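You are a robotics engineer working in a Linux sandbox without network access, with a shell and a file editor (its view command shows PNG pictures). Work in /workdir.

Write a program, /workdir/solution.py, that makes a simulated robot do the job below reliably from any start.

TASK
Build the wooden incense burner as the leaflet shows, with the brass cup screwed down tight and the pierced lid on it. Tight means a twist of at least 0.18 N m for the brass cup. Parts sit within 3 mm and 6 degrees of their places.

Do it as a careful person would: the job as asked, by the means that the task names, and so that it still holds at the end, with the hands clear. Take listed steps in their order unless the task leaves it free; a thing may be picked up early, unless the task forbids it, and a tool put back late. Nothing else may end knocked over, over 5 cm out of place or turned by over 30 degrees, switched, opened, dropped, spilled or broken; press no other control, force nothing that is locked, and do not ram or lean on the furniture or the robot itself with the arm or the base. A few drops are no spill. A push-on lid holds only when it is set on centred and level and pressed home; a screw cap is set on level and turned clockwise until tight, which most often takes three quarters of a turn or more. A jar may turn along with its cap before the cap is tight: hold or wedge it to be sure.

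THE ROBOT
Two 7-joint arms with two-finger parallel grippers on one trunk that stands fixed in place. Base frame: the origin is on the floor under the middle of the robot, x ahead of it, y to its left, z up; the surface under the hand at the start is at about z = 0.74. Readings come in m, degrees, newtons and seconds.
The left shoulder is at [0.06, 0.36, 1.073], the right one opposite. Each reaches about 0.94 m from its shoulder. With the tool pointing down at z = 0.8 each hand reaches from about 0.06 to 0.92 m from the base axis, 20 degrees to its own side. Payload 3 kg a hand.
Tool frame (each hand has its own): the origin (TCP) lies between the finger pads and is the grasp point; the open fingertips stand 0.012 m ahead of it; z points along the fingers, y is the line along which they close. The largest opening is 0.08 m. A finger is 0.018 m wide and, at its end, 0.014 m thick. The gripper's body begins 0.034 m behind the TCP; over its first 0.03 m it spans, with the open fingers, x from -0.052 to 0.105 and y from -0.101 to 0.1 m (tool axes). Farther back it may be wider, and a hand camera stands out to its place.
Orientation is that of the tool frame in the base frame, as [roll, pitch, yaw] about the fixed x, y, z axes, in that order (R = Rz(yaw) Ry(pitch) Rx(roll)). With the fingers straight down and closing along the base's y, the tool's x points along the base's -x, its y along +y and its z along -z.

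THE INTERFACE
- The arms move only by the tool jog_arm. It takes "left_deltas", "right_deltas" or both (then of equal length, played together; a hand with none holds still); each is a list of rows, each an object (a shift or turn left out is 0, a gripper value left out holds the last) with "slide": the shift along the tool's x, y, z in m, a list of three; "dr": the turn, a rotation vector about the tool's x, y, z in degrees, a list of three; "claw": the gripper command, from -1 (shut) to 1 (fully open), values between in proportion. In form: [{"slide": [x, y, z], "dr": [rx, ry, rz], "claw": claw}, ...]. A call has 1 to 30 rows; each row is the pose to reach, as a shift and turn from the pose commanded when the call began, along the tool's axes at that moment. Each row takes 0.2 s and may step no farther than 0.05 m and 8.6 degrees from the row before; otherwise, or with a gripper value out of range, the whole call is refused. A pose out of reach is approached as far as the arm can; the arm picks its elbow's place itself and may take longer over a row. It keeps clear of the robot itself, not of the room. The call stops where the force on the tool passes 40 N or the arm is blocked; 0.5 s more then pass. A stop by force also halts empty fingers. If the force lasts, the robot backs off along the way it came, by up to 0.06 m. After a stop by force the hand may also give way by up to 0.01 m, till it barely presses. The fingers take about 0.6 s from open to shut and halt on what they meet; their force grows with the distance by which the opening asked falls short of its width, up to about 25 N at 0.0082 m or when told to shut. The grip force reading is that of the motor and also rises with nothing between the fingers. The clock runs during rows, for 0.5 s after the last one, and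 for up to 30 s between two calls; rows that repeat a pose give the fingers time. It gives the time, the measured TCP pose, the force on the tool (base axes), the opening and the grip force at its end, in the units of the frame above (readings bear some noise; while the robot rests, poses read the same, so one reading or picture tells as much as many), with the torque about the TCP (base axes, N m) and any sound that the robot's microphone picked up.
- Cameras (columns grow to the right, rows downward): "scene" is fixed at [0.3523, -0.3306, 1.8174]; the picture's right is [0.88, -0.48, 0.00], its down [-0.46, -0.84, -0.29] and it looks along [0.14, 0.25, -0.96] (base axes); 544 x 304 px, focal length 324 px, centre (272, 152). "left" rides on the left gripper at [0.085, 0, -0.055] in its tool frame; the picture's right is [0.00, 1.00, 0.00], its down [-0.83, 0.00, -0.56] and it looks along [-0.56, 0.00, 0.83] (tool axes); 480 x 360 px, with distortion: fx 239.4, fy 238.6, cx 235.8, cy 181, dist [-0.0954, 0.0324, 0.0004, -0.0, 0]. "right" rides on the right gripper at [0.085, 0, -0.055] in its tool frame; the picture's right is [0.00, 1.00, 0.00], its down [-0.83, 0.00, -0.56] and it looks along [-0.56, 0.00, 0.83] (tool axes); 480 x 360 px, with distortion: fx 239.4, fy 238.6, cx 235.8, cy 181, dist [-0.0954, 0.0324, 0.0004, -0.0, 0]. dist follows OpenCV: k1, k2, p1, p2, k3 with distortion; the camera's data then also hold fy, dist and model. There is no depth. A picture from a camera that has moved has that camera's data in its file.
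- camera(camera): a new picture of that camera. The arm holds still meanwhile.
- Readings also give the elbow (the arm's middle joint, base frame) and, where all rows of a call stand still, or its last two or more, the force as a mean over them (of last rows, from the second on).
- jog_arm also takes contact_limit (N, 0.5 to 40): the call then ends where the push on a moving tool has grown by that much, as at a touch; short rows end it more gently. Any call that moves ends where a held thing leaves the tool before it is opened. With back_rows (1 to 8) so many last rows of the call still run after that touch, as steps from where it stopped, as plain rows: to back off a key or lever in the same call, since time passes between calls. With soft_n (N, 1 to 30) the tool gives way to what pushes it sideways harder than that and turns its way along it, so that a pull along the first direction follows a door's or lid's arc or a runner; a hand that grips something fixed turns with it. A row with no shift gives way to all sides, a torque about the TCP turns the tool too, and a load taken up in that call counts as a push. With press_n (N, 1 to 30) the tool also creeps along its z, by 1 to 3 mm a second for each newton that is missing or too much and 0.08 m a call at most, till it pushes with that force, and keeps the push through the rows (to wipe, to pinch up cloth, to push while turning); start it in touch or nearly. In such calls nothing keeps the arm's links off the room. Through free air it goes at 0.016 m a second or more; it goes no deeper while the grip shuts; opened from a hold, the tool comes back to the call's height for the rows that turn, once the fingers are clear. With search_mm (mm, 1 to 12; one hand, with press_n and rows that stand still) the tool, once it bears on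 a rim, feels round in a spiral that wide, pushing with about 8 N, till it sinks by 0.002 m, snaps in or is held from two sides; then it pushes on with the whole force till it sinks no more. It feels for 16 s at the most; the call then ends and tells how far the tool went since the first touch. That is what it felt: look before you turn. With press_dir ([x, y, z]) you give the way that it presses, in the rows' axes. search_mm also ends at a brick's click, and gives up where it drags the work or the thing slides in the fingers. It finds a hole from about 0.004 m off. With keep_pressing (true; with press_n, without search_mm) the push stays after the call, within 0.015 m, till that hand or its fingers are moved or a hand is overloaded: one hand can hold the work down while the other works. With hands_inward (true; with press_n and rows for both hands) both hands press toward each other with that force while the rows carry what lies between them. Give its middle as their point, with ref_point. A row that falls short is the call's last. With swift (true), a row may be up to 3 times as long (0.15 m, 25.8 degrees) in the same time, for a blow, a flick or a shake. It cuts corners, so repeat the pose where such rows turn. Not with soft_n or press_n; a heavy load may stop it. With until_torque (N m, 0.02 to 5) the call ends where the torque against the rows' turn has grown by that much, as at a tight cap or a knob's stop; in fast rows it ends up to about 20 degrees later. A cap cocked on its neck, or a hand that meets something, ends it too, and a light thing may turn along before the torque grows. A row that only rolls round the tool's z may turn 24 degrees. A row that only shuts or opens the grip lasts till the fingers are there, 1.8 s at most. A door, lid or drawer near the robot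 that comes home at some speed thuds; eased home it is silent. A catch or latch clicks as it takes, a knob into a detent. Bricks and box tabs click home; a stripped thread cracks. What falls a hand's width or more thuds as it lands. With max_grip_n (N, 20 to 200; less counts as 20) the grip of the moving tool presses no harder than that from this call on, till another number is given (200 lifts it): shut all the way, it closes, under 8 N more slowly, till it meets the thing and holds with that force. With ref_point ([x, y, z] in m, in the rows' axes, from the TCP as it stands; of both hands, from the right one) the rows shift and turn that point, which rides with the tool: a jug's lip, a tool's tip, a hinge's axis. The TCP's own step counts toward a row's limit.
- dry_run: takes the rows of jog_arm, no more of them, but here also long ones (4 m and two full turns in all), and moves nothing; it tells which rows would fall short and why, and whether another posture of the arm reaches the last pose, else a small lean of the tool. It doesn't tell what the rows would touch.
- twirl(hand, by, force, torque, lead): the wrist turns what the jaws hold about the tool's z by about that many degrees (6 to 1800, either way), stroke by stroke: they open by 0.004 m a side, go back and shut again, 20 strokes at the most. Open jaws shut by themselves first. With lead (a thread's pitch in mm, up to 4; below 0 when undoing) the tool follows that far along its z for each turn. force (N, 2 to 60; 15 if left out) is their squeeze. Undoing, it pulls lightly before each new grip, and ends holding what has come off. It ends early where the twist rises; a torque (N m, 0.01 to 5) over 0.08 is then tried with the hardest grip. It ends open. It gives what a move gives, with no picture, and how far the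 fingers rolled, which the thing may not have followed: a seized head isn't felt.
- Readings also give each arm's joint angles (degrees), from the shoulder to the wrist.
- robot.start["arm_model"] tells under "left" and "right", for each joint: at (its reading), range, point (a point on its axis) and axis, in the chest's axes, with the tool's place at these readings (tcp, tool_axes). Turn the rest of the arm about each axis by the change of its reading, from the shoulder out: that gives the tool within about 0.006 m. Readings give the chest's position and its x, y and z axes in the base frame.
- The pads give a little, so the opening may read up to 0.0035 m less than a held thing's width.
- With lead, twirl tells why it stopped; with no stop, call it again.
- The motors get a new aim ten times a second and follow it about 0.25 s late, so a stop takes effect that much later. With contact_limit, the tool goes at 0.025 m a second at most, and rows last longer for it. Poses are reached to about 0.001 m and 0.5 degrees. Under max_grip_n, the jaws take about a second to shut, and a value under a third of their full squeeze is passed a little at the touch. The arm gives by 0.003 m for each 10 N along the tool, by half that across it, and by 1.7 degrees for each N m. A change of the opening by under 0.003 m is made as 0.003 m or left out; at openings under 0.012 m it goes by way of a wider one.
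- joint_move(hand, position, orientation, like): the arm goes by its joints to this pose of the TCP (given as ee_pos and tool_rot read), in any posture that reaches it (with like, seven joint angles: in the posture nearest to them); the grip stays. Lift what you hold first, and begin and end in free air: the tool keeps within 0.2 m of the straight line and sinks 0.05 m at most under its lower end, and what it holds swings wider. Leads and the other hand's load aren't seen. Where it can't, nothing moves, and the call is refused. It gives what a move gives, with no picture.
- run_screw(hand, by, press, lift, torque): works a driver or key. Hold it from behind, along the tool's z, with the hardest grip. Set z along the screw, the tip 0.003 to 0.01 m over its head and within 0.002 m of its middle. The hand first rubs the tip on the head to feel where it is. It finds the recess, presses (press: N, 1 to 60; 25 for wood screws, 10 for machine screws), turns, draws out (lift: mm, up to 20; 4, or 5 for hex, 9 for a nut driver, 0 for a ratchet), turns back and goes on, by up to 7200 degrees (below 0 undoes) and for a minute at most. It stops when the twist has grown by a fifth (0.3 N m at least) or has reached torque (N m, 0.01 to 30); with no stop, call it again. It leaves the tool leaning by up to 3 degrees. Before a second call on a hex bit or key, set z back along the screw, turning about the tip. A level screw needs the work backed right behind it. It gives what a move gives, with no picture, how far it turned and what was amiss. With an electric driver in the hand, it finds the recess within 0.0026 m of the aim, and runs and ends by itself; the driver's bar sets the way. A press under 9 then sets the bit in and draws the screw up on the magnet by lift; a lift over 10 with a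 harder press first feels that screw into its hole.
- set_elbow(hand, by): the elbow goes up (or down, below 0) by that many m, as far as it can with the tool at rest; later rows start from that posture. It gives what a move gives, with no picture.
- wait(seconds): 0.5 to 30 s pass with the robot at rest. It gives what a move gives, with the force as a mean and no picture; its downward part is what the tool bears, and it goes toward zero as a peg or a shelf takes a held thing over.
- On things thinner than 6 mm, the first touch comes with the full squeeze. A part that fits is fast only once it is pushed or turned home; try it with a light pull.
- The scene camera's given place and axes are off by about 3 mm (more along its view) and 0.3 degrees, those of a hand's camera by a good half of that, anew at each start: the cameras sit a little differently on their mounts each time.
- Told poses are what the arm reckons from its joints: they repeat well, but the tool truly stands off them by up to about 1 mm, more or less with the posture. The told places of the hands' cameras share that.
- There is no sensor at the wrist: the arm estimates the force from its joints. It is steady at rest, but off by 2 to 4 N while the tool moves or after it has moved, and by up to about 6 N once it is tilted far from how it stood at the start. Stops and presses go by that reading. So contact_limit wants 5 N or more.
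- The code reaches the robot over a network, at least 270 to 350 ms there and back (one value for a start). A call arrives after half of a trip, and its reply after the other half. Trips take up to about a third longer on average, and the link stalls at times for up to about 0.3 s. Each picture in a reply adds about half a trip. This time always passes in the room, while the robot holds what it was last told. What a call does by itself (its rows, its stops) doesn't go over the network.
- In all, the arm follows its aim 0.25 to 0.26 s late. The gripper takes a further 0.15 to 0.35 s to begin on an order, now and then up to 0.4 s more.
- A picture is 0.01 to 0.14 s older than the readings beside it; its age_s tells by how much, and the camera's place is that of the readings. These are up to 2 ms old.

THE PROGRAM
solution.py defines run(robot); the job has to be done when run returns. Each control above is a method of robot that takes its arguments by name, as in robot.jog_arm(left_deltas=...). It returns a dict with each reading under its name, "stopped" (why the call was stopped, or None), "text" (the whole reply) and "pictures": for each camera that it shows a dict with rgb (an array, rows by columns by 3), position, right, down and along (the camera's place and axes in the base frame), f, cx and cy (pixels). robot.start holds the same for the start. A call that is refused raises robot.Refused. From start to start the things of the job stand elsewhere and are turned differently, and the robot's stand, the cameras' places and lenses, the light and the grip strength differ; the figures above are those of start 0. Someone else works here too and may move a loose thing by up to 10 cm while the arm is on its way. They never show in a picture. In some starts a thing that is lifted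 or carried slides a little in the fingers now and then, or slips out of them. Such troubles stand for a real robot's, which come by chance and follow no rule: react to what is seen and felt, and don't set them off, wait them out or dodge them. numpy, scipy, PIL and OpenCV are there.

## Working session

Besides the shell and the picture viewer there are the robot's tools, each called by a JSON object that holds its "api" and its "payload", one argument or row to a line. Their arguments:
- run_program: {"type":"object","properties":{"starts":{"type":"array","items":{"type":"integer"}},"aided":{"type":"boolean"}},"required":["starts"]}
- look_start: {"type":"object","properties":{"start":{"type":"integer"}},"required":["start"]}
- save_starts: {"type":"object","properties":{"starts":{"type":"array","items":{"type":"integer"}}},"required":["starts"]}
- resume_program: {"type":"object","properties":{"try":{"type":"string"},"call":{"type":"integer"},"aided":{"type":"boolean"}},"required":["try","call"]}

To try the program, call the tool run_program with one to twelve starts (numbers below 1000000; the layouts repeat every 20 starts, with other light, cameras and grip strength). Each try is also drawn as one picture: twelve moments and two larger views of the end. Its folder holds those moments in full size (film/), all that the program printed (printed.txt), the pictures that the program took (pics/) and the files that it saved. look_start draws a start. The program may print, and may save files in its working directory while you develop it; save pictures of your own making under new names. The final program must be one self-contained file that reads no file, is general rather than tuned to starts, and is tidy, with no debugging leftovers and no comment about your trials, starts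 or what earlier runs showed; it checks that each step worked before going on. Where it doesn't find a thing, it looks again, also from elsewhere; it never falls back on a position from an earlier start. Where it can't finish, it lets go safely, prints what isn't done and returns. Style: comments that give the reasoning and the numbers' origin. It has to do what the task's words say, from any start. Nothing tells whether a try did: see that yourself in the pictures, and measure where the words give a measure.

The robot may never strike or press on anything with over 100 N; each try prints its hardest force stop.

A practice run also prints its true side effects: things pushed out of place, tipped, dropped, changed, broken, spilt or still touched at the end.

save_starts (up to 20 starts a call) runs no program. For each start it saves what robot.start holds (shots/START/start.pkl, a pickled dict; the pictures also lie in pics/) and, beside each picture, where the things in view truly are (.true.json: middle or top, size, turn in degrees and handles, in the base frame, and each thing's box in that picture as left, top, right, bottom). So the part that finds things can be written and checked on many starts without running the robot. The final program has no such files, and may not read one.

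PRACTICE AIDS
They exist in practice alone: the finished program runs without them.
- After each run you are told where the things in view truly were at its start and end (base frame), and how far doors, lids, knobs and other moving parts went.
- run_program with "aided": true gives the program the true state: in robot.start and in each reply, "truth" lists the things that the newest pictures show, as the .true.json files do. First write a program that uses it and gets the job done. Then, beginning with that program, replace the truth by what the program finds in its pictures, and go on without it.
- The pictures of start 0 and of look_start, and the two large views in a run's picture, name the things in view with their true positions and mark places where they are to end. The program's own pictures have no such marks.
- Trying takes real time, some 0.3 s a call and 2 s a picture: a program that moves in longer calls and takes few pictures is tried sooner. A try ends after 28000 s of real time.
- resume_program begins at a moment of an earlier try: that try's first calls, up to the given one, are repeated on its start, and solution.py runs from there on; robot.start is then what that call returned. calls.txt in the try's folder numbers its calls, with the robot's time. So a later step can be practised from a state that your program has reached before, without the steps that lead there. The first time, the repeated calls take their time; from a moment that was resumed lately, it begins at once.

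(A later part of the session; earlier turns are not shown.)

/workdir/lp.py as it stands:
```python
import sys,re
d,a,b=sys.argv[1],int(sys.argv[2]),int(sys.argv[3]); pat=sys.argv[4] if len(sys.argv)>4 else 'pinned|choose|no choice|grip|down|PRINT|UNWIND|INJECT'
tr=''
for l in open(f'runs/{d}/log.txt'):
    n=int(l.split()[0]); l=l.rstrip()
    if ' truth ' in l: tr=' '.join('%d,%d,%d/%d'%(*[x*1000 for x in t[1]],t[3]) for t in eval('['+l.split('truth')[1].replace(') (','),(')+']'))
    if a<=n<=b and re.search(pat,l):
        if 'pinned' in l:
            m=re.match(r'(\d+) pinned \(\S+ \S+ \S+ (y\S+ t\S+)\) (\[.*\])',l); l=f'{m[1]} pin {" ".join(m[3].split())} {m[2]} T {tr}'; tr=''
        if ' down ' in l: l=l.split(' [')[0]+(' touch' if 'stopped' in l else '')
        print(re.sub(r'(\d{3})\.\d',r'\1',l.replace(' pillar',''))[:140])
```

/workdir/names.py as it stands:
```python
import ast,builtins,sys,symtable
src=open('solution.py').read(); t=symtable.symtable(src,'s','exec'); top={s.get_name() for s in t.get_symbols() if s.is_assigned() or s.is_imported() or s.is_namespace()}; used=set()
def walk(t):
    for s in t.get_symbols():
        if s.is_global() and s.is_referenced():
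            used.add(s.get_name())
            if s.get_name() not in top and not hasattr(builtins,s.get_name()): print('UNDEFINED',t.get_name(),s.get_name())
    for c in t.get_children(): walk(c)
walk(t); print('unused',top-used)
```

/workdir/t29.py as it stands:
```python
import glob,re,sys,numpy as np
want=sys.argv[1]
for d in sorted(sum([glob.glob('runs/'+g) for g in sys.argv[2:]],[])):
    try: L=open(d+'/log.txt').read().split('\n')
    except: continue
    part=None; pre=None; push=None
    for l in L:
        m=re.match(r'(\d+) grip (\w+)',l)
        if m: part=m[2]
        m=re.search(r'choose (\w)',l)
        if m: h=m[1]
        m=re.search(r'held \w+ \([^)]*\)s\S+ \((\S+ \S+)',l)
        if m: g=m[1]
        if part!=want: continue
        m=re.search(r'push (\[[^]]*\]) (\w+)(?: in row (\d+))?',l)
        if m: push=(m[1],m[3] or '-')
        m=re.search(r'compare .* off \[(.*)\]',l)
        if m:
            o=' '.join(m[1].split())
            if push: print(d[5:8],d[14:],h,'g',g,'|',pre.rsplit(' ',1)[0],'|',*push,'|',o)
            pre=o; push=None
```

{"api": "run_program", "payload": {
  "starts": [210,211,212,213,214,215,216,217,218,219,205,207]
}}

```text
start 210: the program ran to its end; ended at 562 s after 350 calls; force stops 0; side effects: none; picture: runs/054_start210/film.png
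truly, at the start (base frame, m): burner foot middle [0.519, -0.16, 0.806], turned -48.0 degrees; brass pillar middle [0.594, 0.19, 0.791], turned -82.0 degrees; brass pillar middle [0.6, 0.144, 0.791], turned -82.0 degrees; brass pillar middle [0.606, 0.099, 0.791], turned -82.0 degrees; brass pillar middle [0.613, 0.053, 0.791], turned -82.0 degrees; burner crown middle [0.452, 0.139, 0.77], turned 57.0 degrees; pierced lid middle [0.778, -0.317, 0.766], turned 156.0 degrees; brass cup middle [0.4, -0.318, 0.766], turned -20.0 degrees; pillar rack middle [0.603, 0.121, 0.753], turned -82.0 degrees; leaflet middle [0.836, -0.022, 0.873], turned -84.0 degrees; clay pot middle [0.89, -0.52, 0.786], turned -90.0 degrees
truly, at the end (base frame, m): burner foot middle [0.527, -0.159, 0.806], turned -62.0 degrees; brass pillar middle [0.539, -0.121, 0.821], turned -139.0 degrees; brass pillar middle [0.489, -0.147, 0.821], turned -94.0 degrees; brass pillar middle [0.515, -0.196, 0.821], turned -139.0 degrees; brass pillar middle [0.565, -0.17, 0.821], turned -120.0 degrees; burner crown middle [0.527, -0.159, 0.876], turned 27.0 degrees; pierced lid middle [0.527, -0.158, 0.932], turned 132.0 degrees; brass cup middle [0.527, -0.159, 0.887], turned -19.0 degrees
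124 Setback: the cup isn't where it was.
350 The incense burner is built.

start 211: the program ran to its end; ended at 603 s after 377 calls; force stops 0; side effects: none; picture: runs/054_start211/film.png
truly, at the start (base frame, m): burner foot middle [0.64, 0.051, 0.806], turned -43.0 degrees; brass pillar middle [0.714, 0.33, 0.791], turned -86.0 degrees; brass pillar middle [0.718, 0.285, 0.791], turned -86.0 degrees; brass pillar middle [0.722, 0.239, 0.791], turned -86.0 degrees; brass pillar middle [0.725, 0.193, 0.791], turned -86.0 degrees; burner crown middle [0.574, -0.131, 0.77], turned -102.0 degrees; pierced lid middle [0.799, -0.399, 0.766], turned -174.0 degrees; brass cup middle [0.648, -0.272, 0.766], turned -17.0 degrees; stopper rack middle [0.65, 1.07, 0.76], turned -90.0 degrees
truly, at the end (base frame, m): burner foot middle [0.641, 0.056, 0.806], turned -62.0 degrees; brass pillar middle [0.603, 0.067, 0.821], turned -93.0 degrees; brass pillar middle [0.652, 0.094, 0.821], turned -136.0 degrees; brass pillar middle [0.629, 0.018, 0.821], turned -142.0 degrees; burner crown middle [0.64, 0.056, 0.876], turned -62.0 degrees; pierced lid middle [0.641, 0.056, 0.932], turned 154.0 degrees; brass cup middle [0.641, 0.056, 0.887], turned -25.0 degrees
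91 Setback: the part slipped out of the fingers.
377 The incense burner is built.

start 212: the program ran to its end; ended at 548 s after 331 calls; force stops 0; side effects: none; picture: runs/054_start212/film.png
truly, at the start (base frame, m): burner foot middle [0.531, 0.079, 0.806], turned 76.0 degrees; brass pillar middle [0.629, 0.347, 0.791], turned -64.0 degrees; brass pillar middle [0.649, 0.306, 0.791], turned -64.0 degrees; brass pillar middle [0.669, 0.264, 0.791], turned -64.0 degrees; brass pillar middle [0.69, 0.223, 0.791], turned -64.0 degrees; burner crown middle [0.53, -0.191, 0.77], turned 127.0 degrees; pierced lid middle [0.659, -0.163, 0.766], turned 169.0 degrees; brass cup middle [0.565, -0.042, 0.766], turned -89.0 degrees; pillar rack middle [0.659, 0.285, 0.753], turned -64.0 degrees; leaflet middle [0.86, 0.151, 0.873], turned -87.0 degrees
truly, at the end (base frame, m): burner foot middle [0.533, 0.086, 0.806], turned 70.0 degrees; brass pillar middle [0.517, 0.122, 0.821], turned -97.0 degrees; brass pillar middle [0.55, 0.049, 0.821], turned -143.0 degrees; brass pillar middle [0.497, 0.07, 0.821], turned 172.0 degrees; brass pillar middle [0.569, 0.102, 0.821], turned -98.0 degrees; burner crown middle [0.534, 0.086, 0.876], turned 160.0 degrees; pierced lid middle [0.534, 0.086, 0.932], turned 138.0 degrees; brass cup middle [0.533, 0.086, 0.887], turned -149.0 degrees; pillar rack middle [0.659, 0.285, 0.753], turned -64.0 degrees
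125 Setback: the cup isn't where it was.
331 The incense burner is built.

start 213: the program ran to its end; ended at 540 s after 337 calls; force stops 0; side effects: none; picture: runs/054_start213/film.png
truly, at the start (base frame, m): burner foot middle [0.626, -0.01, 0.806], turned 71.0 degrees; brass pillar middle [0.431, 0.301, 0.791], turned -93.0 degrees; brass pillar middle [0.429, 0.255, 0.791], turned -93.0 degrees; brass pillar middle [0.427, 0.209, 0.791], turned -93.0 degrees; brass pillar middle [0.424, 0.163, 0.791], turned -93.0 degrees; burner crown middle [0.352, -0.086, 0.77], turned 108.0 degrees; pierced lid middle [0.504, -0.255, 0.766], turned -55.0 degrees; brass cup middle [0.285, -0.298, 0.766], turned -46.0 degrees; leaflet middle [0.824, -0.039, 0.873], turned -91.0 degrees; pillar rack middle [0.428, 0.232, 0.753], turned -93.0 degrees
truly, at the end (base frame, m): burner foot middle [0.631, -0.006, 0.806], turned 65.0 degrees; brass pillar middle [0.617, 0.031, 0.821], turned -96.0 degrees; brass pillar middle [0.593, -0.02, 0.821], turned 169.0 degrees; brass pillar middle [0.644, -0.044, 0.821], turned -148.0 degrees; brass pillar middle [0.667, 0.008, 0.821], turned -81.0 degrees; burner crown middle [0.63, -0.006, 0.876], turned -24.0 degrees; pierced lid middle [0.63, -0.006, 0.932], turned -101.0 degrees; brass cup middle [0.631, -0.006, 0.887], turned -10.0 degrees; pillar rack middle [0.428, 0.232, 0.753], turned -93.0 degrees
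337 The incense burner is built.

start 214: the program ran to its end; ended at 578 s after 345 calls; force stops 0; side effects: none; picture: runs/054_start214/film.png
truly, at the start (base frame, m): burner foot middle [0.618, 0.013, 0.806], turned -13.0 degrees; brass pillar middle [0.633, 0.323, 0.791], turned -103.0 degrees; brass pillar middle [0.622, 0.279, 0.791], turned -103.0 degrees; brass pillar middle [0.611, 0.234, 0.791], turned -103.0 degrees; brass pillar middle [0.601, 0.189, 0.791], turned -103.0 degrees; burner crown middle [0.63, -0.197, 0.77], turned -117.0 degrees; pierced lid middle [0.622, -0.329, 0.766], turned 6.0 degrees; brass cup middle [0.61, -0.415, 0.766], turned 11.0 degrees; pillar rack middle [0.617, 0.256, 0.753], turned -103.0 degrees
truly, at the end (base frame, m): burner foot middle [0.619, 0.019, 0.806], turned -20.0 degrees; brass pillar middle [0.603, 0.055, 0.821], turned -89.0 degrees; brass pillar middle [0.583, 0.002, 0.821], turned 171.0 degrees; brass pillar middle [0.655, 0.035, 0.821], turned -98.0 degrees; brass pillar middle [0.635, -0.018, 0.821], turned -142.0 degrees; burner crown middle [0.619, 0.019, 0.876], turned -111.0 degrees; pierced lid middle [0.619, 0.019, 0.932], turned -21.0 degrees; brass cup middle [0.619, 0.019, 0.887], turned 13.0 degrees; pillar rack middle [0.617, 0.256, 0.753], turned -103.0 degrees
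345 The incense burner is built.

start 215: the program ran to its end; ended at 550 s after 342 calls; force stops 0; side effects: none; picture: runs/054_start215/film.png
truly, at the start (base frame, m): burner foot middle [0.662, -0.049, 0.806], turned 155.0 degrees; brass pillar middle [0.439, 0.163, 0.791], turned -65.0 degrees; brass pillar middle [0.458, 0.121, 0.791], turned -65.0 degrees; brass pillar middle [0.477, 0.08, 0.791], turned -65.0 degrees; brass pillar middle [0.496, 0.038, 0.791], turned -65.0 degrees; burner crown middle [0.649, -0.247, 0.77], turned -103.0 degrees; pierced lid middle [0.522, -0.407, 0.766], turned -146.0 degrees; brass cup middle [0.672, -0.413, 0.766], turned -67.0 degrees; pillar rack middle [0.467, 0.101, 0.753], turned -65.0 degrees; leaflet middle [0.877, -0.139, 0.873], turned -92.0 degrees
truly, at the end (base frame, m): burner foot middle [0.667, -0.046, 0.806], turned 135.0 degrees; brass pillar middle [0.628, -0.046, 0.821], turned -103.0 degrees; brass pillar middle [0.667, -0.085, 0.821], turned -103.0 degrees; brass pillar middle [0.668, -0.007, 0.821], turned -58.0 degrees; brass pillar middle [0.707, -0.046, 0.821], turned -103.0 degrees; burner crown middle [0.668, -0.046, 0.876], turned -135.0 degrees; pierced lid middle [0.668, -0.045, 0.932], turned -145.0 degrees
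342 The incense burner is built.

start 216: the program ran to its end; ended at 566 s after 353 calls; force stops 0; side effects: none; picture: runs/054_start216/film.png
truly, at the start (base frame, m): burner foot middle [0.505, 0.09, 0.806], turned -174.0 degrees; brass pillar middle [0.576, 0.355, 0.791], turned -72.0 degrees; brass pillar middle [0.59, 0.311, 0.791], turned -72.0 degrees; brass pillar middle [0.604, 0.267, 0.791], turned -72.0 degrees; brass pillar middle [0.619, 0.223, 0.791], turned -72.0 degrees; burner crown middle [0.39, -0.187, 0.77], turned 70.0 degrees; pierced lid middle [0.543, -0.246, 0.766], turned -97.0 degrees; brass cup middle [0.675, -0.244, 0.766], turned -13.0 degrees; pillar rack middle [0.597, 0.289, 0.753], turned -72.0 degrees; leaflet middle [0.84, 0.084, 0.873], turned -88.0 degrees
truly, at the end (base frame, m): burner foot middle [0.506, 0.089, 0.806], turned 175.0 degrees; brass pillar middle [0.482, 0.119, 0.821], turned -128.0 degrees; brass pillar middle [0.476, 0.063, 0.821], turned -173.0 degrees; brass pillar middle [0.537, 0.113, 0.821], turned -83.0 degrees; brass pillar middle [0.532, 0.058, 0.821], turned -128.0 degrees; burner crown middle [0.507, 0.088, 0.876], turned 85.0 degrees; pierced lid middle [0.507, 0.088, 0.932], turned -119.0 degrees; brass cup middle [0.506, 0.089, 0.887], turned -21.0 degrees; pillar rack middle [0.597, 0.289, 0.753], turned -72.0 degrees
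102 Setback: the crown isn't where it was.
353 The incense burner is built.

start 217: the program ran to its end; ended at 717 s after 428 calls; force stops 0; side effects: none; picture: runs/054_start217/film.png
truly, at the start (base frame, m): burner foot middle [0.461, 0.072, 0.806], turned 98.0 degrees; brass pillar middle [0.477, 0.343, 0.791], turned -113.0 degrees; brass pillar middle [0.459, 0.301, 0.791], turned -113.0 degrees; brass pillar middle [0.441, 0.259, 0.791], turned -113.0 degrees; brass pillar middle [0.423, 0.216, 0.791], turned -113.0 degrees; burner crown middle [0.379, -0.212, 0.77], turned 172.0 degrees; pierced lid middle [0.516, -0.377, 0.766], turned 14.0 degrees; brass cup middle [0.532, -0.173, 0.766], turned -162.0 degrees; leaflet middle [0.708, 0.073, 0.873], turned -94.0 degrees; pillar rack middle [0.45, 0.28, 0.753], turned -113.0 degrees
truly, at the end (base frame, m): burner foot middle [0.461, 0.077, 0.806], turned 79.0 degrees; brass pillar middle [0.439, 0.11, 0.821], turned 104.0 degrees; brass pillar middle [0.428, 0.056, 0.821], turned -115.0 degrees; brass pillar middle [0.494, 0.099, 0.821], turned -133.0 degrees; brass pillar middle [0.483, 0.045, 0.821], turned -134.0 degrees; burner crown middle [0.461, 0.078, 0.876], turned -101.0 degrees; pierced lid middle [0.461, 0.078, 0.932], turned -13.0 degrees; brass cup middle [0.461, 0.077, 0.887], turned 174.0 degrees; pillar rack middle [0.45, 0.281, 0.753], turned -113.0 degrees
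89 Setback: the part slipped out of the fingers.
138 Setback: the left hand didn't get through (out of reach).
428 The incense burner is built.

start 218: the program ran to its end; ended at 561 s after 348 calls; force stops 0; side effects: none; picture: runs/054_start218/film.png
truly, at the start (base frame, m): burner foot middle [0.406, 0.093, 0.806], turned -2.0 degrees; brass pillar middle [0.436, 0.354, 0.791], turned -78.0 degrees; brass pillar middle [0.446, 0.309, 0.791], turned -78.0 degrees; brass pillar middle [0.456, 0.264, 0.791], turned -78.0 degrees; brass pillar middle [0.465, 0.219, 0.791], turned -78.0 degrees; burner crown middle [0.341, -0.087, 0.77], turned -161.0 degrees; pierced lid middle [0.545, -0.252, 0.766], turned -105.0 degrees; brass cup middle [0.595, -0.003, 0.766], turned 48.0 degrees; pillar rack middle [0.451, 0.286, 0.753], turned -78.0 degrees; leaflet middle [0.81, 0.075, 0.873], turned -91.0 degrees
truly, at the end (base frame, m): burner foot middle [0.407, 0.097, 0.806], turned -16.0 degrees; brass pillar middle [0.388, 0.131, 0.821], turned -93.0 degrees; brass pillar middle [0.372, 0.078, 0.821], turned -49.0 degrees; brass pillar middle [0.426, 0.063, 0.821], turned -138.0 degrees; burner crown middle [0.406, 0.097, 0.876], turned -106.0 degrees; pierced lid middle [0.406, 0.098, 0.932], turned -146.0 degrees; brass cup middle [0.407, 0.097, 0.887], turned 17.0 degrees; pillar rack middle [0.451, 0.286, 0.753], turned -78.0 degrees
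348 The incense burner is built.

start 219: the program ran to its end; ended at 577 s after 348 calls; force stops 0; side effects: none; picture: runs/054_start219/film.png
truly, at the start (base frame, m): burner foot middle [0.616, -0.179, 0.806], turned -78.0 degrees; brass pillar middle [0.54, 0.184, 0.791], turned -68.0 degrees; brass pillar middle [0.558, 0.142, 0.791], turned -68.0 degrees; brass pillar middle [0.575, 0.099, 0.791], turned -68.0 degrees; brass pillar middle [0.592, 0.056, 0.791], turned -68.0 degrees; burner crown middle [0.434, -0.223, 0.77], turned 46.0 degrees; pierced lid middle [0.728, -0.38, 0.766], turned 21.0 degrees; brass cup middle [0.605, -0.299, 0.766], turned 120.0 degrees; pillar rack middle [0.566, 0.12, 0.753], turned -68.0 degrees; leaflet middle [0.858, -0.106, 0.873], turned -86.0 degrees
truly, at the end (base frame, m): burner foot middle [0.621, -0.174, 0.806], turned -96.0 degrees; brass pillar middle [0.591, -0.198, 0.821], turned -108.0 degrees; brass pillar middle [0.596, -0.143, 0.821], turned -109.0 degrees; brass pillar middle [0.652, -0.149, 0.821], turned -109.0 degrees; brass pillar middle [0.646, -0.204, 0.821], turned -19.0 degrees; burner crown middle [0.621, -0.174, 0.876], turned -6.0 degrees; pierced lid middle [0.622, -0.173, 0.932], turned -27.0 degrees; brass cup middle [0.621, -0.174, 0.887], turned 2.0 degrees
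348 The incense burner is built.

start 205: the program ran to its end; ended at 767 s after 440 calls; force stops 0; side effects: none; picture: runs/054_start205/film.png
truly, at the start (base frame, m): burner foot middle [0.52, 0.033, 0.806], turned 152.0 degrees; brass pillar middle [0.66, 0.332, 0.791], turned -94.0 degrees; brass pillar middle [0.656, 0.286, 0.791], turned -94.0 degrees; brass pillar middle [0.653, 0.24, 0.791], turned -94.0 degrees; brass pillar middle [0.65, 0.194, 0.791], turned -94.0 degrees; burner crown middle [0.636, -0.223, 0.77], turned 86.0 degrees; pierced lid middle [0.66, -0.098, 0.766], turned 96.0 degrees; brass cup middle [0.649, 0.042, 0.766], turned 94.0 degrees; pillar rack middle [0.655, 0.263, 0.753], turned -94.0 degrees; leaflet middle [0.837, 0.129, 0.873], turned -97.0 degrees; clay pot middle [0.89, -0.42, 0.786], turned -90.0 degrees
truly, at the end (base frame, m): burner foot middle [0.521, 0.033, 0.806], turned 140.0 degrees; brass pillar middle [0.482, 0.03, 0.821], turned -72.0 degrees; brass pillar middle [0.524, -0.006, 0.821], turned -112.0 degrees; burner crown middle [0.521, 0.033, 0.876], turned 140.0 degrees; pierced lid middle [0.521, 0.034, 0.932], turned 77.0 degrees; brass cup middle [0.521, 0.033, 0.887], turned 148.0 degrees; pillar rack middle [0.655, 0.263, 0.753], turned -94.0 degrees
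83 Setback: the part slipped out of the fingers.
154 Setback: the part slipped out of the fingers.
440 The incense burner is built.

start 207: the program ran to its end; ended at 579 s after 346 calls; force stops 0; side effects: none; picture: runs/054_start207/film.png
truly, at the start (base frame, m): burner foot middle [0.531, 0.044, 0.806], turned 3.0 degrees; brass pillar middle [0.686, 0.344, 0.791], turned -98.0 degrees; brass pillar middle [0.679, 0.298, 0.791], turned -98.0 degrees; brass pillar middle [0.673, 0.253, 0.791], turned -98.0 degrees; brass pillar middle [0.667, 0.207, 0.791], turned -98.0 degrees; burner crown middle [0.573, -0.17, 0.77], turned 145.0 degrees; pierced lid middle [0.791, -0.333, 0.766], turned 12.0 degrees; brass cup middle [0.708, -0.193, 0.766], turned 121.0 degrees; pillar rack middle [0.676, 0.276, 0.753], turned -98.0 degrees
truly, at the end (base frame, m): burner foot middle [0.534, 0.048, 0.806], turned -7.0 degrees; brass pillar middle [0.511, 0.08, 0.821], turned -129.0 degrees; brass pillar middle [0.503, 0.024, 0.821], turned -176.0 degrees; brass pillar middle [0.566, 0.073, 0.821], turned -85.0 degrees; brass pillar middle [0.559, 0.017, 0.821], turned -124.0 degrees; burner crown middle [0.535, 0.048, 0.876], turned 172.0 degrees; pierced lid middle [0.535, 0.049, 0.932], turned -2.0 degrees; brass cup middle [0.534, 0.048, 0.887], turned 110.0 degrees; pillar rack middle [0.676, 0.276, 0.753], turned -98.0 degrees
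346 The incense burner is built.
```

```bash
cd /workdir && python t29.py lid '054*' | cut -d'|' -f3- | tr '\n' ';'; echo; python lp.py 054_start217 88 150
```

```text
 [-0.3, -3.0, 7.5] - | -0.9 0.6 -0.; [-3.8, 0.3, 5.2] - | -1.3 1.2 0.1; [-1.6, -1.9, 3.2] - | -0.5 0.8 -0.; [-0.7, 0.5, 6.6] - | -1.7 -0.5 0.3; [-0.4, -0.5, 6.3] - | -0.9 0.3 0.2; [-2.1, -0.8, 6.1] - | -0.4 0.8 0.2; [0.3, -1.1, 6.1] - | -0.9 -0.1 0.2; [0.9, -1.4, 4.4] - | -0.9 0.2 -0.1; [-2.1, -2.0, 3.9] - | -0.8 0. 0.3; [-1.4, -0.7, 4.8] - | -1. 0.2 0.3; [0.5, 0.7, 6.5] - | -1.2 0.6 0.; [0.1, -0.6, 4.0] - | -0.8 0.6 0.2;
88 choose left -7.4 20 (429 97.0 842 y-60.0 t0.2) 6
89 PRINT Setback: the part slipped out of the fingers.
101 pin [367 65.7 750] y84.7 t88.4 T 
102 choose left 69.8 -39 (365 44.8 756 y-130 t25.0) 14
109 grip 0.0156 (-13.6 8.2 2.6 y-214 t69.9)
110 no choice left 0
111 choose left 12.6 34 (590 460 756 y-0.0 t24.9) 58
114 down (590 460 756 y-0.2 t25.1)
126 pin [564 455 748] y-168 t89.2 T 
127 choose left 1.6 46 (584 459 756 y11.6 t135) 53
134 grip 0.0156 (-15.4 0.1 -4.6 y-178 t44.8)
136 choose left -15.6 35 (630 460 795 y0.0 t135) 71
138 PRINT Setback: the left hand didn't get through (out of reach).
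145 choose left -14.1 36 (710 460 795 y0.0 t135) 71
148 down (710 459 797 y0.1 t135)
```

View /workdir/runs/054_start215/film.png

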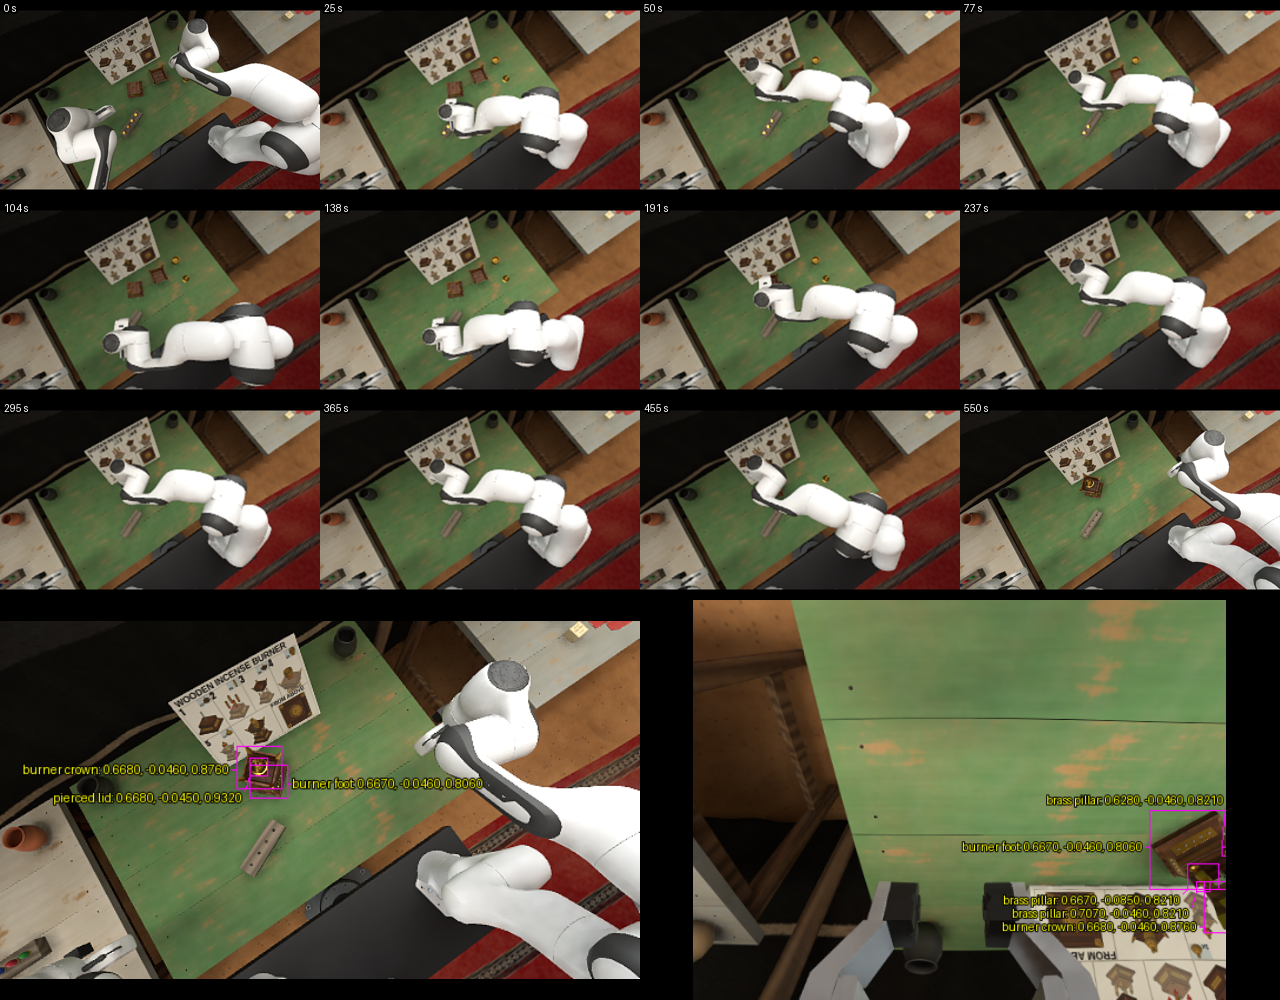

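```bash
cd /workdir && cat build.sh && ./build.sh final && python names.py; awk 'length>100' solution.py; grep -n 'log(\|DEV' solution.py; wc -l solution.py
```

```text
#!/bin/bash
# build.sh [final]  : dev build has log.txt + pkl pictures; final strips #DEV lines
cd /workdir
if [ "$1" = final ]; then cat src/*.py | grep -v '#DEV$' > solution.py; else cat src/*.py devlog.py $1 > solution.py; fi
python -m py_compile solution.py && wc -l solution.py
1785 solution.py
unused {'run'}
1785 solution.py
```

```bash
cd /workdir && sed -n 1,520p solution.py
```

```text
"""Builds the wooden incense burner: four pillars, the crown, the screwed cup, the lid.

Every part is found by fitting the edges of a small 3-D model to a picture from a hand's
camera.  Just before two parts are joined, the held part and the burner are measured in
one and the same picture, so that errors of the arm and of the camera's mount drop out.
Each step is checked by sight; one that went wrong is begun again from what is then seen,
and a part that has fallen is sought, picked up and stood upright first.

Lengths are in metres and angles in degrees unless a name or comment says otherwise.
"""
from collections import namedtuple
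from contextlib import suppress
from functools import cached_property, partial

import cv2
import numpy as np
from scipy.ndimage import binary_fill_holes
from scipy.spatial import KDTree
from scipy.spatial.transform import Rotation

MM = 0.001
TABLE_Z = 0.74       # as the task gives it
UP = np.array([0.0, 0.0, 1.0])


# ---------------------------------------------------------------- poses

def turn(axis, angle):
    return Rotation.from_rotvec(unit(axis) * angle, degrees=True).as_matrix()


def rotvec(matrix):
    return Rotation.from_matrix(matrix).as_rotvec(degrees=True)


def rotmat(vector):
    return Rotation.from_rotvec(vector, degrees=True).as_matrix()


def length(v):
    return np.linalg.norm(v, axis=-1)


def unit(v):
    v = np.asarray(v, float)
    return v / np.maximum(length(v), 1e-12)[..., None]


def wrap(angle, period=360.0):
    return (angle + period / 2) % period - period / 2


def bearing(v):
    return np.degrees(np.arctan2(v[1], v[0]))


def angle_between(a, b):
    return np.degrees(np.arctan2(length(np.cross(a, b)), np.dot(a, b)))


def swing(a, b):
    """The smallest rotation that takes direction a to direction b."""
    return turn(np.cross(a, b), angle_between(a, b))


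class Pose:
    """A rigid placement; a @ b chains two of them, pose(points) places points."""

    def __init__(self, p=(0, 0, 0), R=None):
        self.p = np.array(p, float)
        self.R = np.eye(3) if R is None else R

    def __call__(self, points):
        return np.asarray(points, float) @ self.R.T + self.p

    def __matmul__(self, other):
        return Pose(self(other.p), self.R @ other.R)

    def inverse(self):
        return Pose(-self.R.T @ self.p, self.R.T)

    def shifted(self, by):
        return Pose(self.p + by, self.R)

    def raised(self, by):
        return self.shifted(UP * by)

    def at_height(self, height):
        return self.raised(height - self.height)

    @property
    def height(self):
        return self.p[2] - TABLE_Z

    @property
    def axis(self):
        return self.R[:, 2]

    @property
    def yaw(self):
        return bearing(self.R[:, 1]) - 90

    @property
    def tilt(self):
        return angle_between(self.axis, UP)


def without_spin(pose, like):
    """A round part's pose, spun about its own axis so as to be as near to another as it gets."""
    return Pose(pose.p, swing(like.axis, pose.axis) @ like.R)


# ---------------------------------------------------------------- models of the parts

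WOOD, BRASS, GREY, OTHER = 1, 2, 3, 4


class Shape:
    """A mesh of flat quads, with the edges between them that a picture can show."""

    def __init__(self, quads, stuff, edges, sides, sharp):
        self.quads, self.stuff = quads, stuff    # corners and material of each face
        self.edges, self.sides = edges, sides    # ends of each edge, normals on its two sides
        self.sharp = sharp                       # edges that show inside the outline too
        self.normals = face_normals(quads)
        self.corners = np.unique(edges.reshape(-1, 3).round(6), axis=0)

    @cached_property
    def dots(self):
        """Points about 6 mm apart all along the edges."""
        start, end = self.edges.transpose(1, 0, 2)
        points = np.linspace(start, end, 35).reshape(-1, 3)
        return points[np.unique((points / (6 * MM)).round(), axis=0, return_index=True)[1]]

    @cached_property
    def body(self):
        """The corners of what is made of the main material: no horns, no pillars, no rod."""
        return np.unique(self.quads[self.stuff == self.stuff[0]].reshape(-1, 3).round(6), axis=0)

    def placed(self, pose):
        return Shape(pose(self.quads), self.stuff, pose(self.edges), self.sides @ pose.R.T,
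                     self.sharp)

    def __add__(self, other):
        fields = ("quads", "stuff", "edges", "sides", "sharp")
        return Shape(*(np.concatenate([getattr(self, f), getattr(other, f)]) for f in fields))

    @property
    def middle(self):
        return (self.corners.min(0) + self.corners.max(0)) / 2

    def resting(self, xy, yaw, tilt):
        """Its pose on the table with its middle over xy, tipped by tilt toward yaw."""
        R = turn(UP, yaw) @ turn([0, 1, 0], tilt)
        x, y, _ = R @ self.middle
        return Pose([xy[0] - x, xy[1] - y, TABLE_Z - (self.corners @ R[2]).min()], R)


def face_normals(quads):
    return unit(np.cross(quads[..., 2, :] - quads[..., 0, :], quads[..., 3, :] - quads[..., 1, :]))


def ring_of(count, radius, z):
    a = np.arange(count) * 2 * np.pi / count
    radius *= 1 + (np.pi / count) ** 2 / 6       # a polygon as wide as the circle on average
    return np.c_[radius * np.cos(a), radius * np.sin(a), np.full(count, z)]


def oblong(half_x, half_y, z, centre=0.0):
    signs = np.array([[1, -1], [1, 1], [-1, 1], [-1, -1]])
    return np.c_[signs * [half_x, half_y] + centre, np.full(4, z)]


def loft(rings, stuff, bend=63):
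    """The surface through rings (mm, anticlockwise), listed up the outside and then inward.

    Where two faces meet at more than bend degrees, the edge between them counts as visible.
    """
    a = np.array(rings, float) * MM
    b = np.roll(a, -1, axis=1)
    quads = np.stack([a[:-1], b[:-1], b[1:], a[1:]], axis=2)
    n = face_normals(quads)

    def pairs(*couples):
        return np.concatenate([np.stack(c, axis=2).reshape(-1, 2, 3) for c in couples])

    edges = pairs((a[1:-1], b[1:-1]), (a[:-1], a[1:]))
    sides = pairs((n[:-1], n[1:]), (n, np.roll(n, 1, axis=1)))
    sharp = (sides[:, 0] * sides[:, 1]).sum(1) < np.cos(np.radians(bend))
    quads = quads.reshape(-1, 4, 3)
    return Shape(quads, np.full(len(quads), stuff), edges, sides, sharp)


def closed(profile):
    return [(0, profile[0][1]), *profile, (0, profile[-1][1])]


def turned(profile, stuff=BRASS, bend=63):
    count = 32 if max(r for r, _ in profile) > 10 else 12
    return loft([ring_of(count, r, z) for r, z in closed(profile)], stuff, bend)


def squared(profile):
    return loft([oblong(half, half, z) for half, z in closed(profile)], WOOD)


def mouth(at):
    """The rim of a hole in a face that looks up."""
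    a = ring_of(16, HOLE_RADIUS, 0) * MM + at
    edges = np.stack([a, np.roll(a, -1, axis=0)], axis=1)
    return Shape(np.zeros((0, 4, 3)), np.zeros(0, int), edges, np.tile(UP, (16, 2, 1)),
                 np.ones(16, bool))


# Profiles as (radius or half width, height) in mm, measured on close-up pictures of the
# parts.  A part's own origin is the middle of its underside.
FOOT_PROFILE = [(58, 0), (58, 11.7), (53.5, 11.7), (41.7, 34.3), (41.7, 56)]
ROD_PROFILE = [(2.7, 56), (2.7, 131)]
CROWN_PROFILE = [(41.8, 0), (41.8, 15.5), (53.2, 43.4), (46.8, 43.4), (36.2, 15.5)]
HORN_PROFILE = [(6.9, 43.4, 46.3), (2.1, 61.5, 55.9)]        # third: offset along x and y
PILLAR_PROFILE = [(3, 0), (4, 1.8), (4, 10), (8.5, 10), (8.5, 13), (4.5, 17), (7.8, 28),
                  (7.8, 42), (4.5, 53), (8.5, 57), (8.5, 60), (4, 60), (4, 68.2), (3, 70)]
CUP_PROFILE = [(17.9, 0), (17.9, 3.4), (9.8, 7), (9.8, 14), (24.8, 21), (26.5, 28.3), (26.5, 52.7),
               (23.4, 52.7), (23.4, 24.2)]
LID_PROFILE = [(20, 0), (22.5, 8), (27.3, 8), (27.3, 9.3), (25, 12.5), (20.5, 20.7), (13.3, 28.7),
               (4, 32.8), (4, 36.7), (7.3, 38.3), (7.3, 48.1), (2.5, 53.7)]
HOLE_RADIUS = 4.4

# Where the parts belong in the foot's frame: the pillars' 10 mm pegs sink into the foot and
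# the crown, the cup rests on the rod's thread until it is screwed down onto the crown's floor,
# and the lid's lip sinks into the cup.
PEG = 10 * MM
PILLAR_SEATS = [Pose(np.array([28 * x, 28 * y, 46]) * MM)
                for x, y in ((1, 1), (-1, 1), (-1, -1), (1, -1))]
SEATS = {"crown": Pose(UP * 106 * MM), "cup": Pose(UP * 125 * MM), "lid": Pose(UP * 166 * MM)}
SCREWED_DOWN = Pose(UP * 121 * MM)
RACK_SEATS = [Pose(np.array([x, 0, 16]) * MM) for x in (-69, -23, 23, 69)]
END_OVER_END = Pose(UP * 70 * MM, turn([1, 0, 0], 180))      # a pillar is the same both ways up


def make_shapes():
    foot = squared(FOOT_PROFILE) + turned(ROD_PROFILE, OTHER)
    for seat in PILLAR_SEATS:
        foot += mouth(seat.raised(PEG).p)
    crown = squared(CROWN_PROFILE) + mouth(UP * CROWN_PROFILE[-1][1] * MM)
    (_, low, inner), (_, high, outer) = HORN_PROFILE
    horn = loft([oblong(half, half, z, centre) for half, z, centre in
                 [(0, low, inner), *HORN_PROFILE, (0, high, outer)]], BRASS)
    for yaw in (0, 90, 180, 270):
        crown += horn.placed(Pose(R=turn(UP, yaw)))
    rack = loft([oblong(100 * k, 30 * k, z) for k, z in closed([(1, 0), (1, 26)])], GREY)
    # Where pillars come and go, the model only knows that they may hide something.
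    ghost = turned(PILLAR_PROFILE, OTHER)
    ghost = Shape(ghost.quads, ghost.stuff, ghost.edges[:0], ghost.sides[:0], ghost.sharp[:0])
    return {"foot": foot, "uncounted foot": sum(map(ghost.placed, PILLAR_SEATS), foot),
            "bare rack": rack, "rack": sum(map(ghost.placed, RACK_SEATS), rack),
            "pillar": turned(PILLAR_PROFILE, bend=37), "crown": crown,
            "cup": turned(CUP_PROFILE), "lid": turned(LID_PROFILE)}


SHAPES = make_shapes()


class Thing:
    """A shape at a pose; score tells how well the last picture agreed with it (0 to 1)."""

    def __init__(self, shape, pose, score=0.0):
        self.shape, self.pose, self.score = shape, pose, score

    @property
    def middle(self):
        return self.pose(self.shape.middle)


# ---------------------------------------------------------------- pictures

# A finger's side view as (outward from its pad's face, along the tool) in mm, in two convex
# pieces and about 1 mm too large; the fingers are 18 to 21 mm wide.
FINGER_PIECES = ([(-0.5, 9.7), (14.5, 9.7), (15.5, -7), (-0.5, -7)],
                 [(8, -6), (16, -5), (27, -24), (27, -36), (13, -36)])
# The pad's face toward the camera (x), its thickness, and its front and back end (z), in mm.
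PAD = [8.75, 8.9, 9.0, -6.2]


def ramp(x, zero, one):
    return np.clip((x - zero) / (one - zero), 0, 1)


def sample(image, uv):
    uv = uv.astype(np.float32)
    flat = uv.reshape(len(uv), -1, 2)
    values = cv2.remap(image, flat[..., 0], flat[..., 1], cv2.INTER_CUBIC,
                       borderMode=cv2.BORDER_REPLICATE)
    return values.reshape(uv.shape[:-1] + image.shape[2:])


class View:
    """One picture with its camera; tool and opening tell where the fingers hide it."""

    def __init__(self, picture, tool=None, opening=0.0, mount_error=(0, 0, 0)):
        axes = np.array([picture["right"], picture["down"], picture["along"]], float).T
        self.pose = Pose(picture["position"], Rotation.from_matrix(axes).as_matrix())
        self.focal = np.array([picture["f"], picture.get("fy", picture["f"])])
        self.centre = np.array([picture["cx"], picture["cy"]])
        self.dist = np.array(picture.get("dist", np.zeros(5)), float)
        self.rgb = np.asarray(picture["rgb"], np.float32)
        self.size = np.array(self.rgb.shape[1::-1])
        self.tool, self.opening = tool, opening
        self.free = np.ones(self.rgb.shape[:2], np.uint8)
        if tool is not None:
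            self.pose = self.pose.shifted(tool.R @ mount_error)
            self._mask_fingers()
        self._read_colours()

    def _mask_fingers(self):
        for side in (-1, 1):
            for piece in FINGER_PIECES:
                points = [(x * MM, side * (self.opening / 2 + y * MM), z * MM)
                          for y, z in piece for x in (-10.5, 10.5)]
                outline = cv2.convexHull(self.project(self.tool(points)).astype(np.float32))
                cv2.fillConvexPoly(self.free, outline.round().astype(np.int32), 0)
        self.free = cv2.erode(self.free, np.ones((3, 3), np.uint8))

    def _read_colours(self):
        """The green paint of the table serves as the reference for cast and brightness.

        The limits lie between the materials' hues: about 20 for wood, 45 for brass, 100 for paint.
        """
        smooth = cv2.GaussianBlur(self.rgb, (0, 0), 1.0)
        r, g, b = smooth.transpose(2, 0, 1)
        paint = (g > 1.12 * r) & (g > 1.2 * b) & (g > 35) & (self.free > 0)
        usual = np.array([80, 110, 66], np.float32)
        gain = usual / np.median(smooth[paint], axis=0) if paint.mean() > 0.02 else usual / usual
        hue, sat, val = cv2.split(cv2.cvtColor(smooth * gain, cv2.COLOR_RGB2HSV))
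        hue = wrap(hue)
        lit = ramp(val, 12, 24)
        self.paint = ramp(hue, 62, 78) * ramp(hue, 170, 150) * ramp(sat, 0.15, 0.25) * lit
        self.ground = self.paint                 # what a loose part can lie on
        self.white = ramp(sat, 0.3, 0.22) * ramp(val, 110, 135)
        wood = ramp(hue, -5, 5) * ramp(hue, 38, 29) * ramp(sat, 0.2, 0.3) * lit
        yellow = ramp(hue, 26, 34) * ramp(hue, 80, 66) * lit
        brass = yellow * ramp(sat, 0.5, 0.62)
        gleam = yellow * ramp(sat, 0.08, 0.15) * ramp(val, 110, 135)
        brass = np.maximum(brass, gleam * cv2.dilate(brass, np.ones((9, 9))))
        grey = ramp(sat, 0.32, 0.22) * ramp(val, 165, 135) * ramp(val, 25, 40)
        # The wood carries brass trim, brass mirrors the wood, and pillars stand on the rack.
        self.likeness = {WOOD: np.minimum(wood + 0.8 * brass, 1),
                         BRASS: np.minimum(brass + 0.4 * wood, 1),
                         GREY: np.minimum(grey + 0.5 * brass, 1)}
        # Edges are sought in brightness and two colour differences, because brass in the
        # shade is no darker than the paint.  The root evens out contrast in dark corners.
        r, g, b = np.sqrt(cv2.GaussianBlur(self.rgb, (0, 0), 0.6) * gain + 8).transpose(2, 0, 1)
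        self.tones = cv2.merge([0.3 * r + 0.59 * g + 0.11 * b, r - g, 0.35 * (r + g) - 0.7 * b])

    def project(self, points):
        c = (np.asarray(points, float) - self.pose.p) @ self.pose.R
        x, y = (np.clip(c[..., k] / np.maximum(c[..., 2], 1e-3), -9, 9) for k in (0, 1))
        k1, k2, p1, p2, k3 = self.dist
        rr = np.minimum(x * x + y * y, 2.5)      # the lens formula only holds inside the picture
        scale = 1 + rr * (k1 + rr * (k2 + rr * k3))
        u = x * scale + 2 * p1 * x * y + p2 * (rr + 2 * x * x)
        v = y * scale + p1 * (rr + 2 * y * y) + 2 * p2 * x * y
        return np.stack([u, v], axis=-1) * self.focal + self.centre

    def shows(self, uv):
        inside = ((uv > 2) & (uv < self.size - 3)).all(-1)
        u, v = np.moveaxis(np.clip(uv.round(), 0, self.size - 1).astype(int), -1, 0)
        return inside & (self.free[v, u] > 0)

    def share_of(self, thing):
        return self.shows(self.project(thing.pose(thing.shape.dots))).mean()

    def front_faces(self, things):
        """Corners (from the camera), normals, materials and owners of the faces turned to it."""
        found = []
        for index, thing in enumerate(things):
            quads = thing.pose(thing.shape.quads) - self.pose.p
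            normals = thing.shape.normals @ thing.pose.R.T
            keep = ((quads[:, 0] * normals).sum(1) < 0) & ((quads @ self.pose.axis).min(1) > 0.01)
            found.append((quads[keep], normals[keep], thing.shape.stuff[keep],
                          np.full(keep.sum(), index)))
        return [np.concatenate(column) for column in zip(*found)]

    def hidden(self, points, things):
        quads, normals, _, _ = self.front_faces(things)
        rays = points - self.pose.p
        rays = (rays - 1.5 * MM * unit(rays)).astype(np.float32)     # no edge hides itself
        behind = rays @ normals.T.astype(np.float32) < (quads[:, 0] * normals).sum(1)
        for k in range(4):
            wall = unit(np.cross(quads[:, k - 1], quads[:, k])).astype(np.float32)
            behind &= rays @ wall.T <= 1e-7
        return behind.any(1)

    def outline(self, thing, others=(), spacing=3.0):
        """Points along the visible edges of a thing, with the edges' normals in the picture."""
        shape = thing.shape
        to_eye = thing.pose.inverse()(self.pose.p) - shape.edges.mean(1)
        front = (shape.sides * to_eye[:, None]).sum(2) > 0
        ends = thing.pose(shape.edges[(front.sum(1) == 1) | (shape.sharp & front.all(1))])
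        uv = self.project(ends)
        spans = np.minimum(length(uv[:, 1] - uv[:, 0]), 300) + 1e-9
        total = np.cumsum(spans)
        along = np.arange(0.5, total[-1], max(spacing, total[-1] / 900))
        k = np.searchsorted(total, along)
        way = ends[k, 1] - ends[k, 0]
        points = ends[k, 1] - way * ((total[k] - along) / spans[k])[:, None]
        keep = self.shows(self.project(points))
        keep[keep] = ~self.hidden(points[keep], [thing, *others])
        return points[keep], self.across(points[keep], way[keep])

    def across(self, points, ways):
        tangent = unit(self.project(points + 0.1 * MM * unit(ways)) - self.project(points))
        return tangent[:, ::-1] * [1, -1]

    def edges_near(self, uv, normals, reach):
        """The four clearest edges along each normal: offsets in pixels and weights (0 to 1)."""
        offsets = np.arange(-reach - 1, reach + 1.25, 0.5)
        tangents = normals[:, ::-1] * [-1, 1]
        line = uv[:, None] + normals[:, None] * offsets[:, None]
        strips = [sample(self.tones, line + k * tangents[:, None]) for k in (-1.3, 0, 1.3)]
        tones = sum(strips) / 3
        slope = length(tones[:, 2:] - tones[:, :-2])
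        skew = length(strips[2] - strips[0])[:, 2:-2] / 2.6      # edges that run another way
        before, peak, after = slope[:, :-2], slope[:, 1:-1], slope[:, 2:]
        height = np.where((peak > before) & (peak >= after), peak - 1.5 * skew, 0)
        curvature = np.maximum(2 * peak - before - after, 1e-6)
        place = offsets[2:-2] + 0.25 * (after - before) / curvature      # the top of a parabola
        best = np.argsort(-height, axis=1)[:, :4]
        height = np.take_along_axis(height, best, 1)
        place = np.where(height > 0, np.take_along_axis(place, best, 1), 0)
        return place, ramp(height, 0.1, 0.55)    # grain and wood figure stay below 0.15


# ---------------------------------------------------------------- fitting models to pictures

def settle(residuals, weights, jacobian, prior, drift, reach):
    """Least squares in which each model point picks its own edge, ever more strictly.

    prior is the expected size of each unknown, drift how far they have gone already.
    """
    step = np.zeros(jacobian.shape[1])
    stiffness = 1 / np.asarray(prior, float) ** 2
    for width in np.geomspace(reach / 2, max(reach / 6, 0.6), 8):
        miss = residuals - (jacobian @ step)[:, None]
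        belief = weights * np.exp(-0.5 * (miss / width) ** 2)
        belief /= belief.sum(1, keepdims=True) + 0.25
        trust = 0.3 / width ** 2                 # neighbouring points err together
        normal = trust * (jacobian.T * belief.sum(1)) @ jacobian + np.diag(stiffness)
        pull = trust * jacobian.T @ (belief * miss).sum(1) - stiffness * (drift + step)
        step += np.linalg.solve(normal, pull)
    return step


# How freely a fit may move a thing: mm along and degrees about x, y, z.
ON_TABLE = (30, 30, 0.3, 0.01, 0.01, 30)
MEASURED = (10, 10, 2, 0.15, 0.15, 10)           # height and tilt soak up the camera's errors
LOOSE = (10, 10, 10, 15, 15, 15)
SEATED = (5, 5, 1, 0.7, 0.7, 2)
# In the tool's axes; a held part can only slide and swing along the pads.
HELD_FAST = (1, 0.7, 0.7, 0.1, 0.1, 0.1)
HELD_SLID = (3, 1, 12, 0.1, 0.1, 0.1)
HELD_SWUNG = (8, 1, 12, 2, 12, 2)
# How far each round of a fit looks for edges, in pixels; close up, 20 are about 10 mm.
WIDE = (20, 10, 5, 2)
# A thing shows well over half of its edges; chance lends a misplaced model about a third.
FOUND = 0.45


def edge_equations(view, thing, others, reach, frame):
    """For each point of the outline: the edges near it, and how each motion would shift it."""
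    points, normals = view.outline(thing, others, 2.0 if reach < 4 else 3.5)
    if len(points) < 12:
        return None
    uv = view.project(points)
    motions = [axis * MM for axis in frame.R.T]
    motions += [np.radians(np.cross(axis, points - frame.p)) for axis in frame.R.T]
    jacobian = np.stack([((view.project(points + 0.1 * m) - uv) * normals).sum(1) * 10
                         for m in motions], axis=1)
    return *view.edges_near(uv, normals, reach), jacobian


def fit(views, thing, freedom, others=(), reaches=(8, 4, 2), frame=None):
    """Moves a thing until its edges lie on the pictures'; frame gives the axes of freedom."""
    frame = frame or Pose(thing.middle)
    thing = Thing(thing.shape, thing.pose)
    drift = np.zeros(6)
    for reach in reaches:
        equations = [edge_equations(view, thing, others, reach, frame) for view in views]
        if not any(equations):
            return thing
        residuals, weights, jacobian = map(np.concatenate, zip(*filter(None, equations)))
        step = settle(residuals, weights, jacobian, freedom, drift, reach)
        drift += step
        shift = frame.R @ step[:3] * MM
        motion = Pose(frame.p + shift, rotmat(frame.R @ step[3:]))
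        thing.pose = motion @ thing.pose.shifted(-frame.p)
        frame = frame.shifted(shift)
    thing.score = edge_score(residuals - (jacobian @ step)[:, None], weights)
    return thing


def edge_score(offsets, weights):
    """The share of a model's points that have a clear edge within about a pixel."""
    return (ramp(weights, 0.05, 0.45) * ramp(abs(offsets), 1.5, 0.7)).max(1).mean()


def shows_through(view, thing, screen):
    """The score of those edges of a thing which the screen would hide, if it were there."""
    points, normals = view.outline(thing, spacing=2.0)
    behind = view.hidden(points, [screen])
    if behind.sum() < 8:
        return 0.0
    return edge_score(*view.edges_near(view.project(points[behind]), normals[behind], 2))


def mount_error(view):
    """How far the camera sits off its told place (tool axes), from where it shows the pads.

    The open pads are black, so the right offset has dark just inside four of their edges.
    """
```

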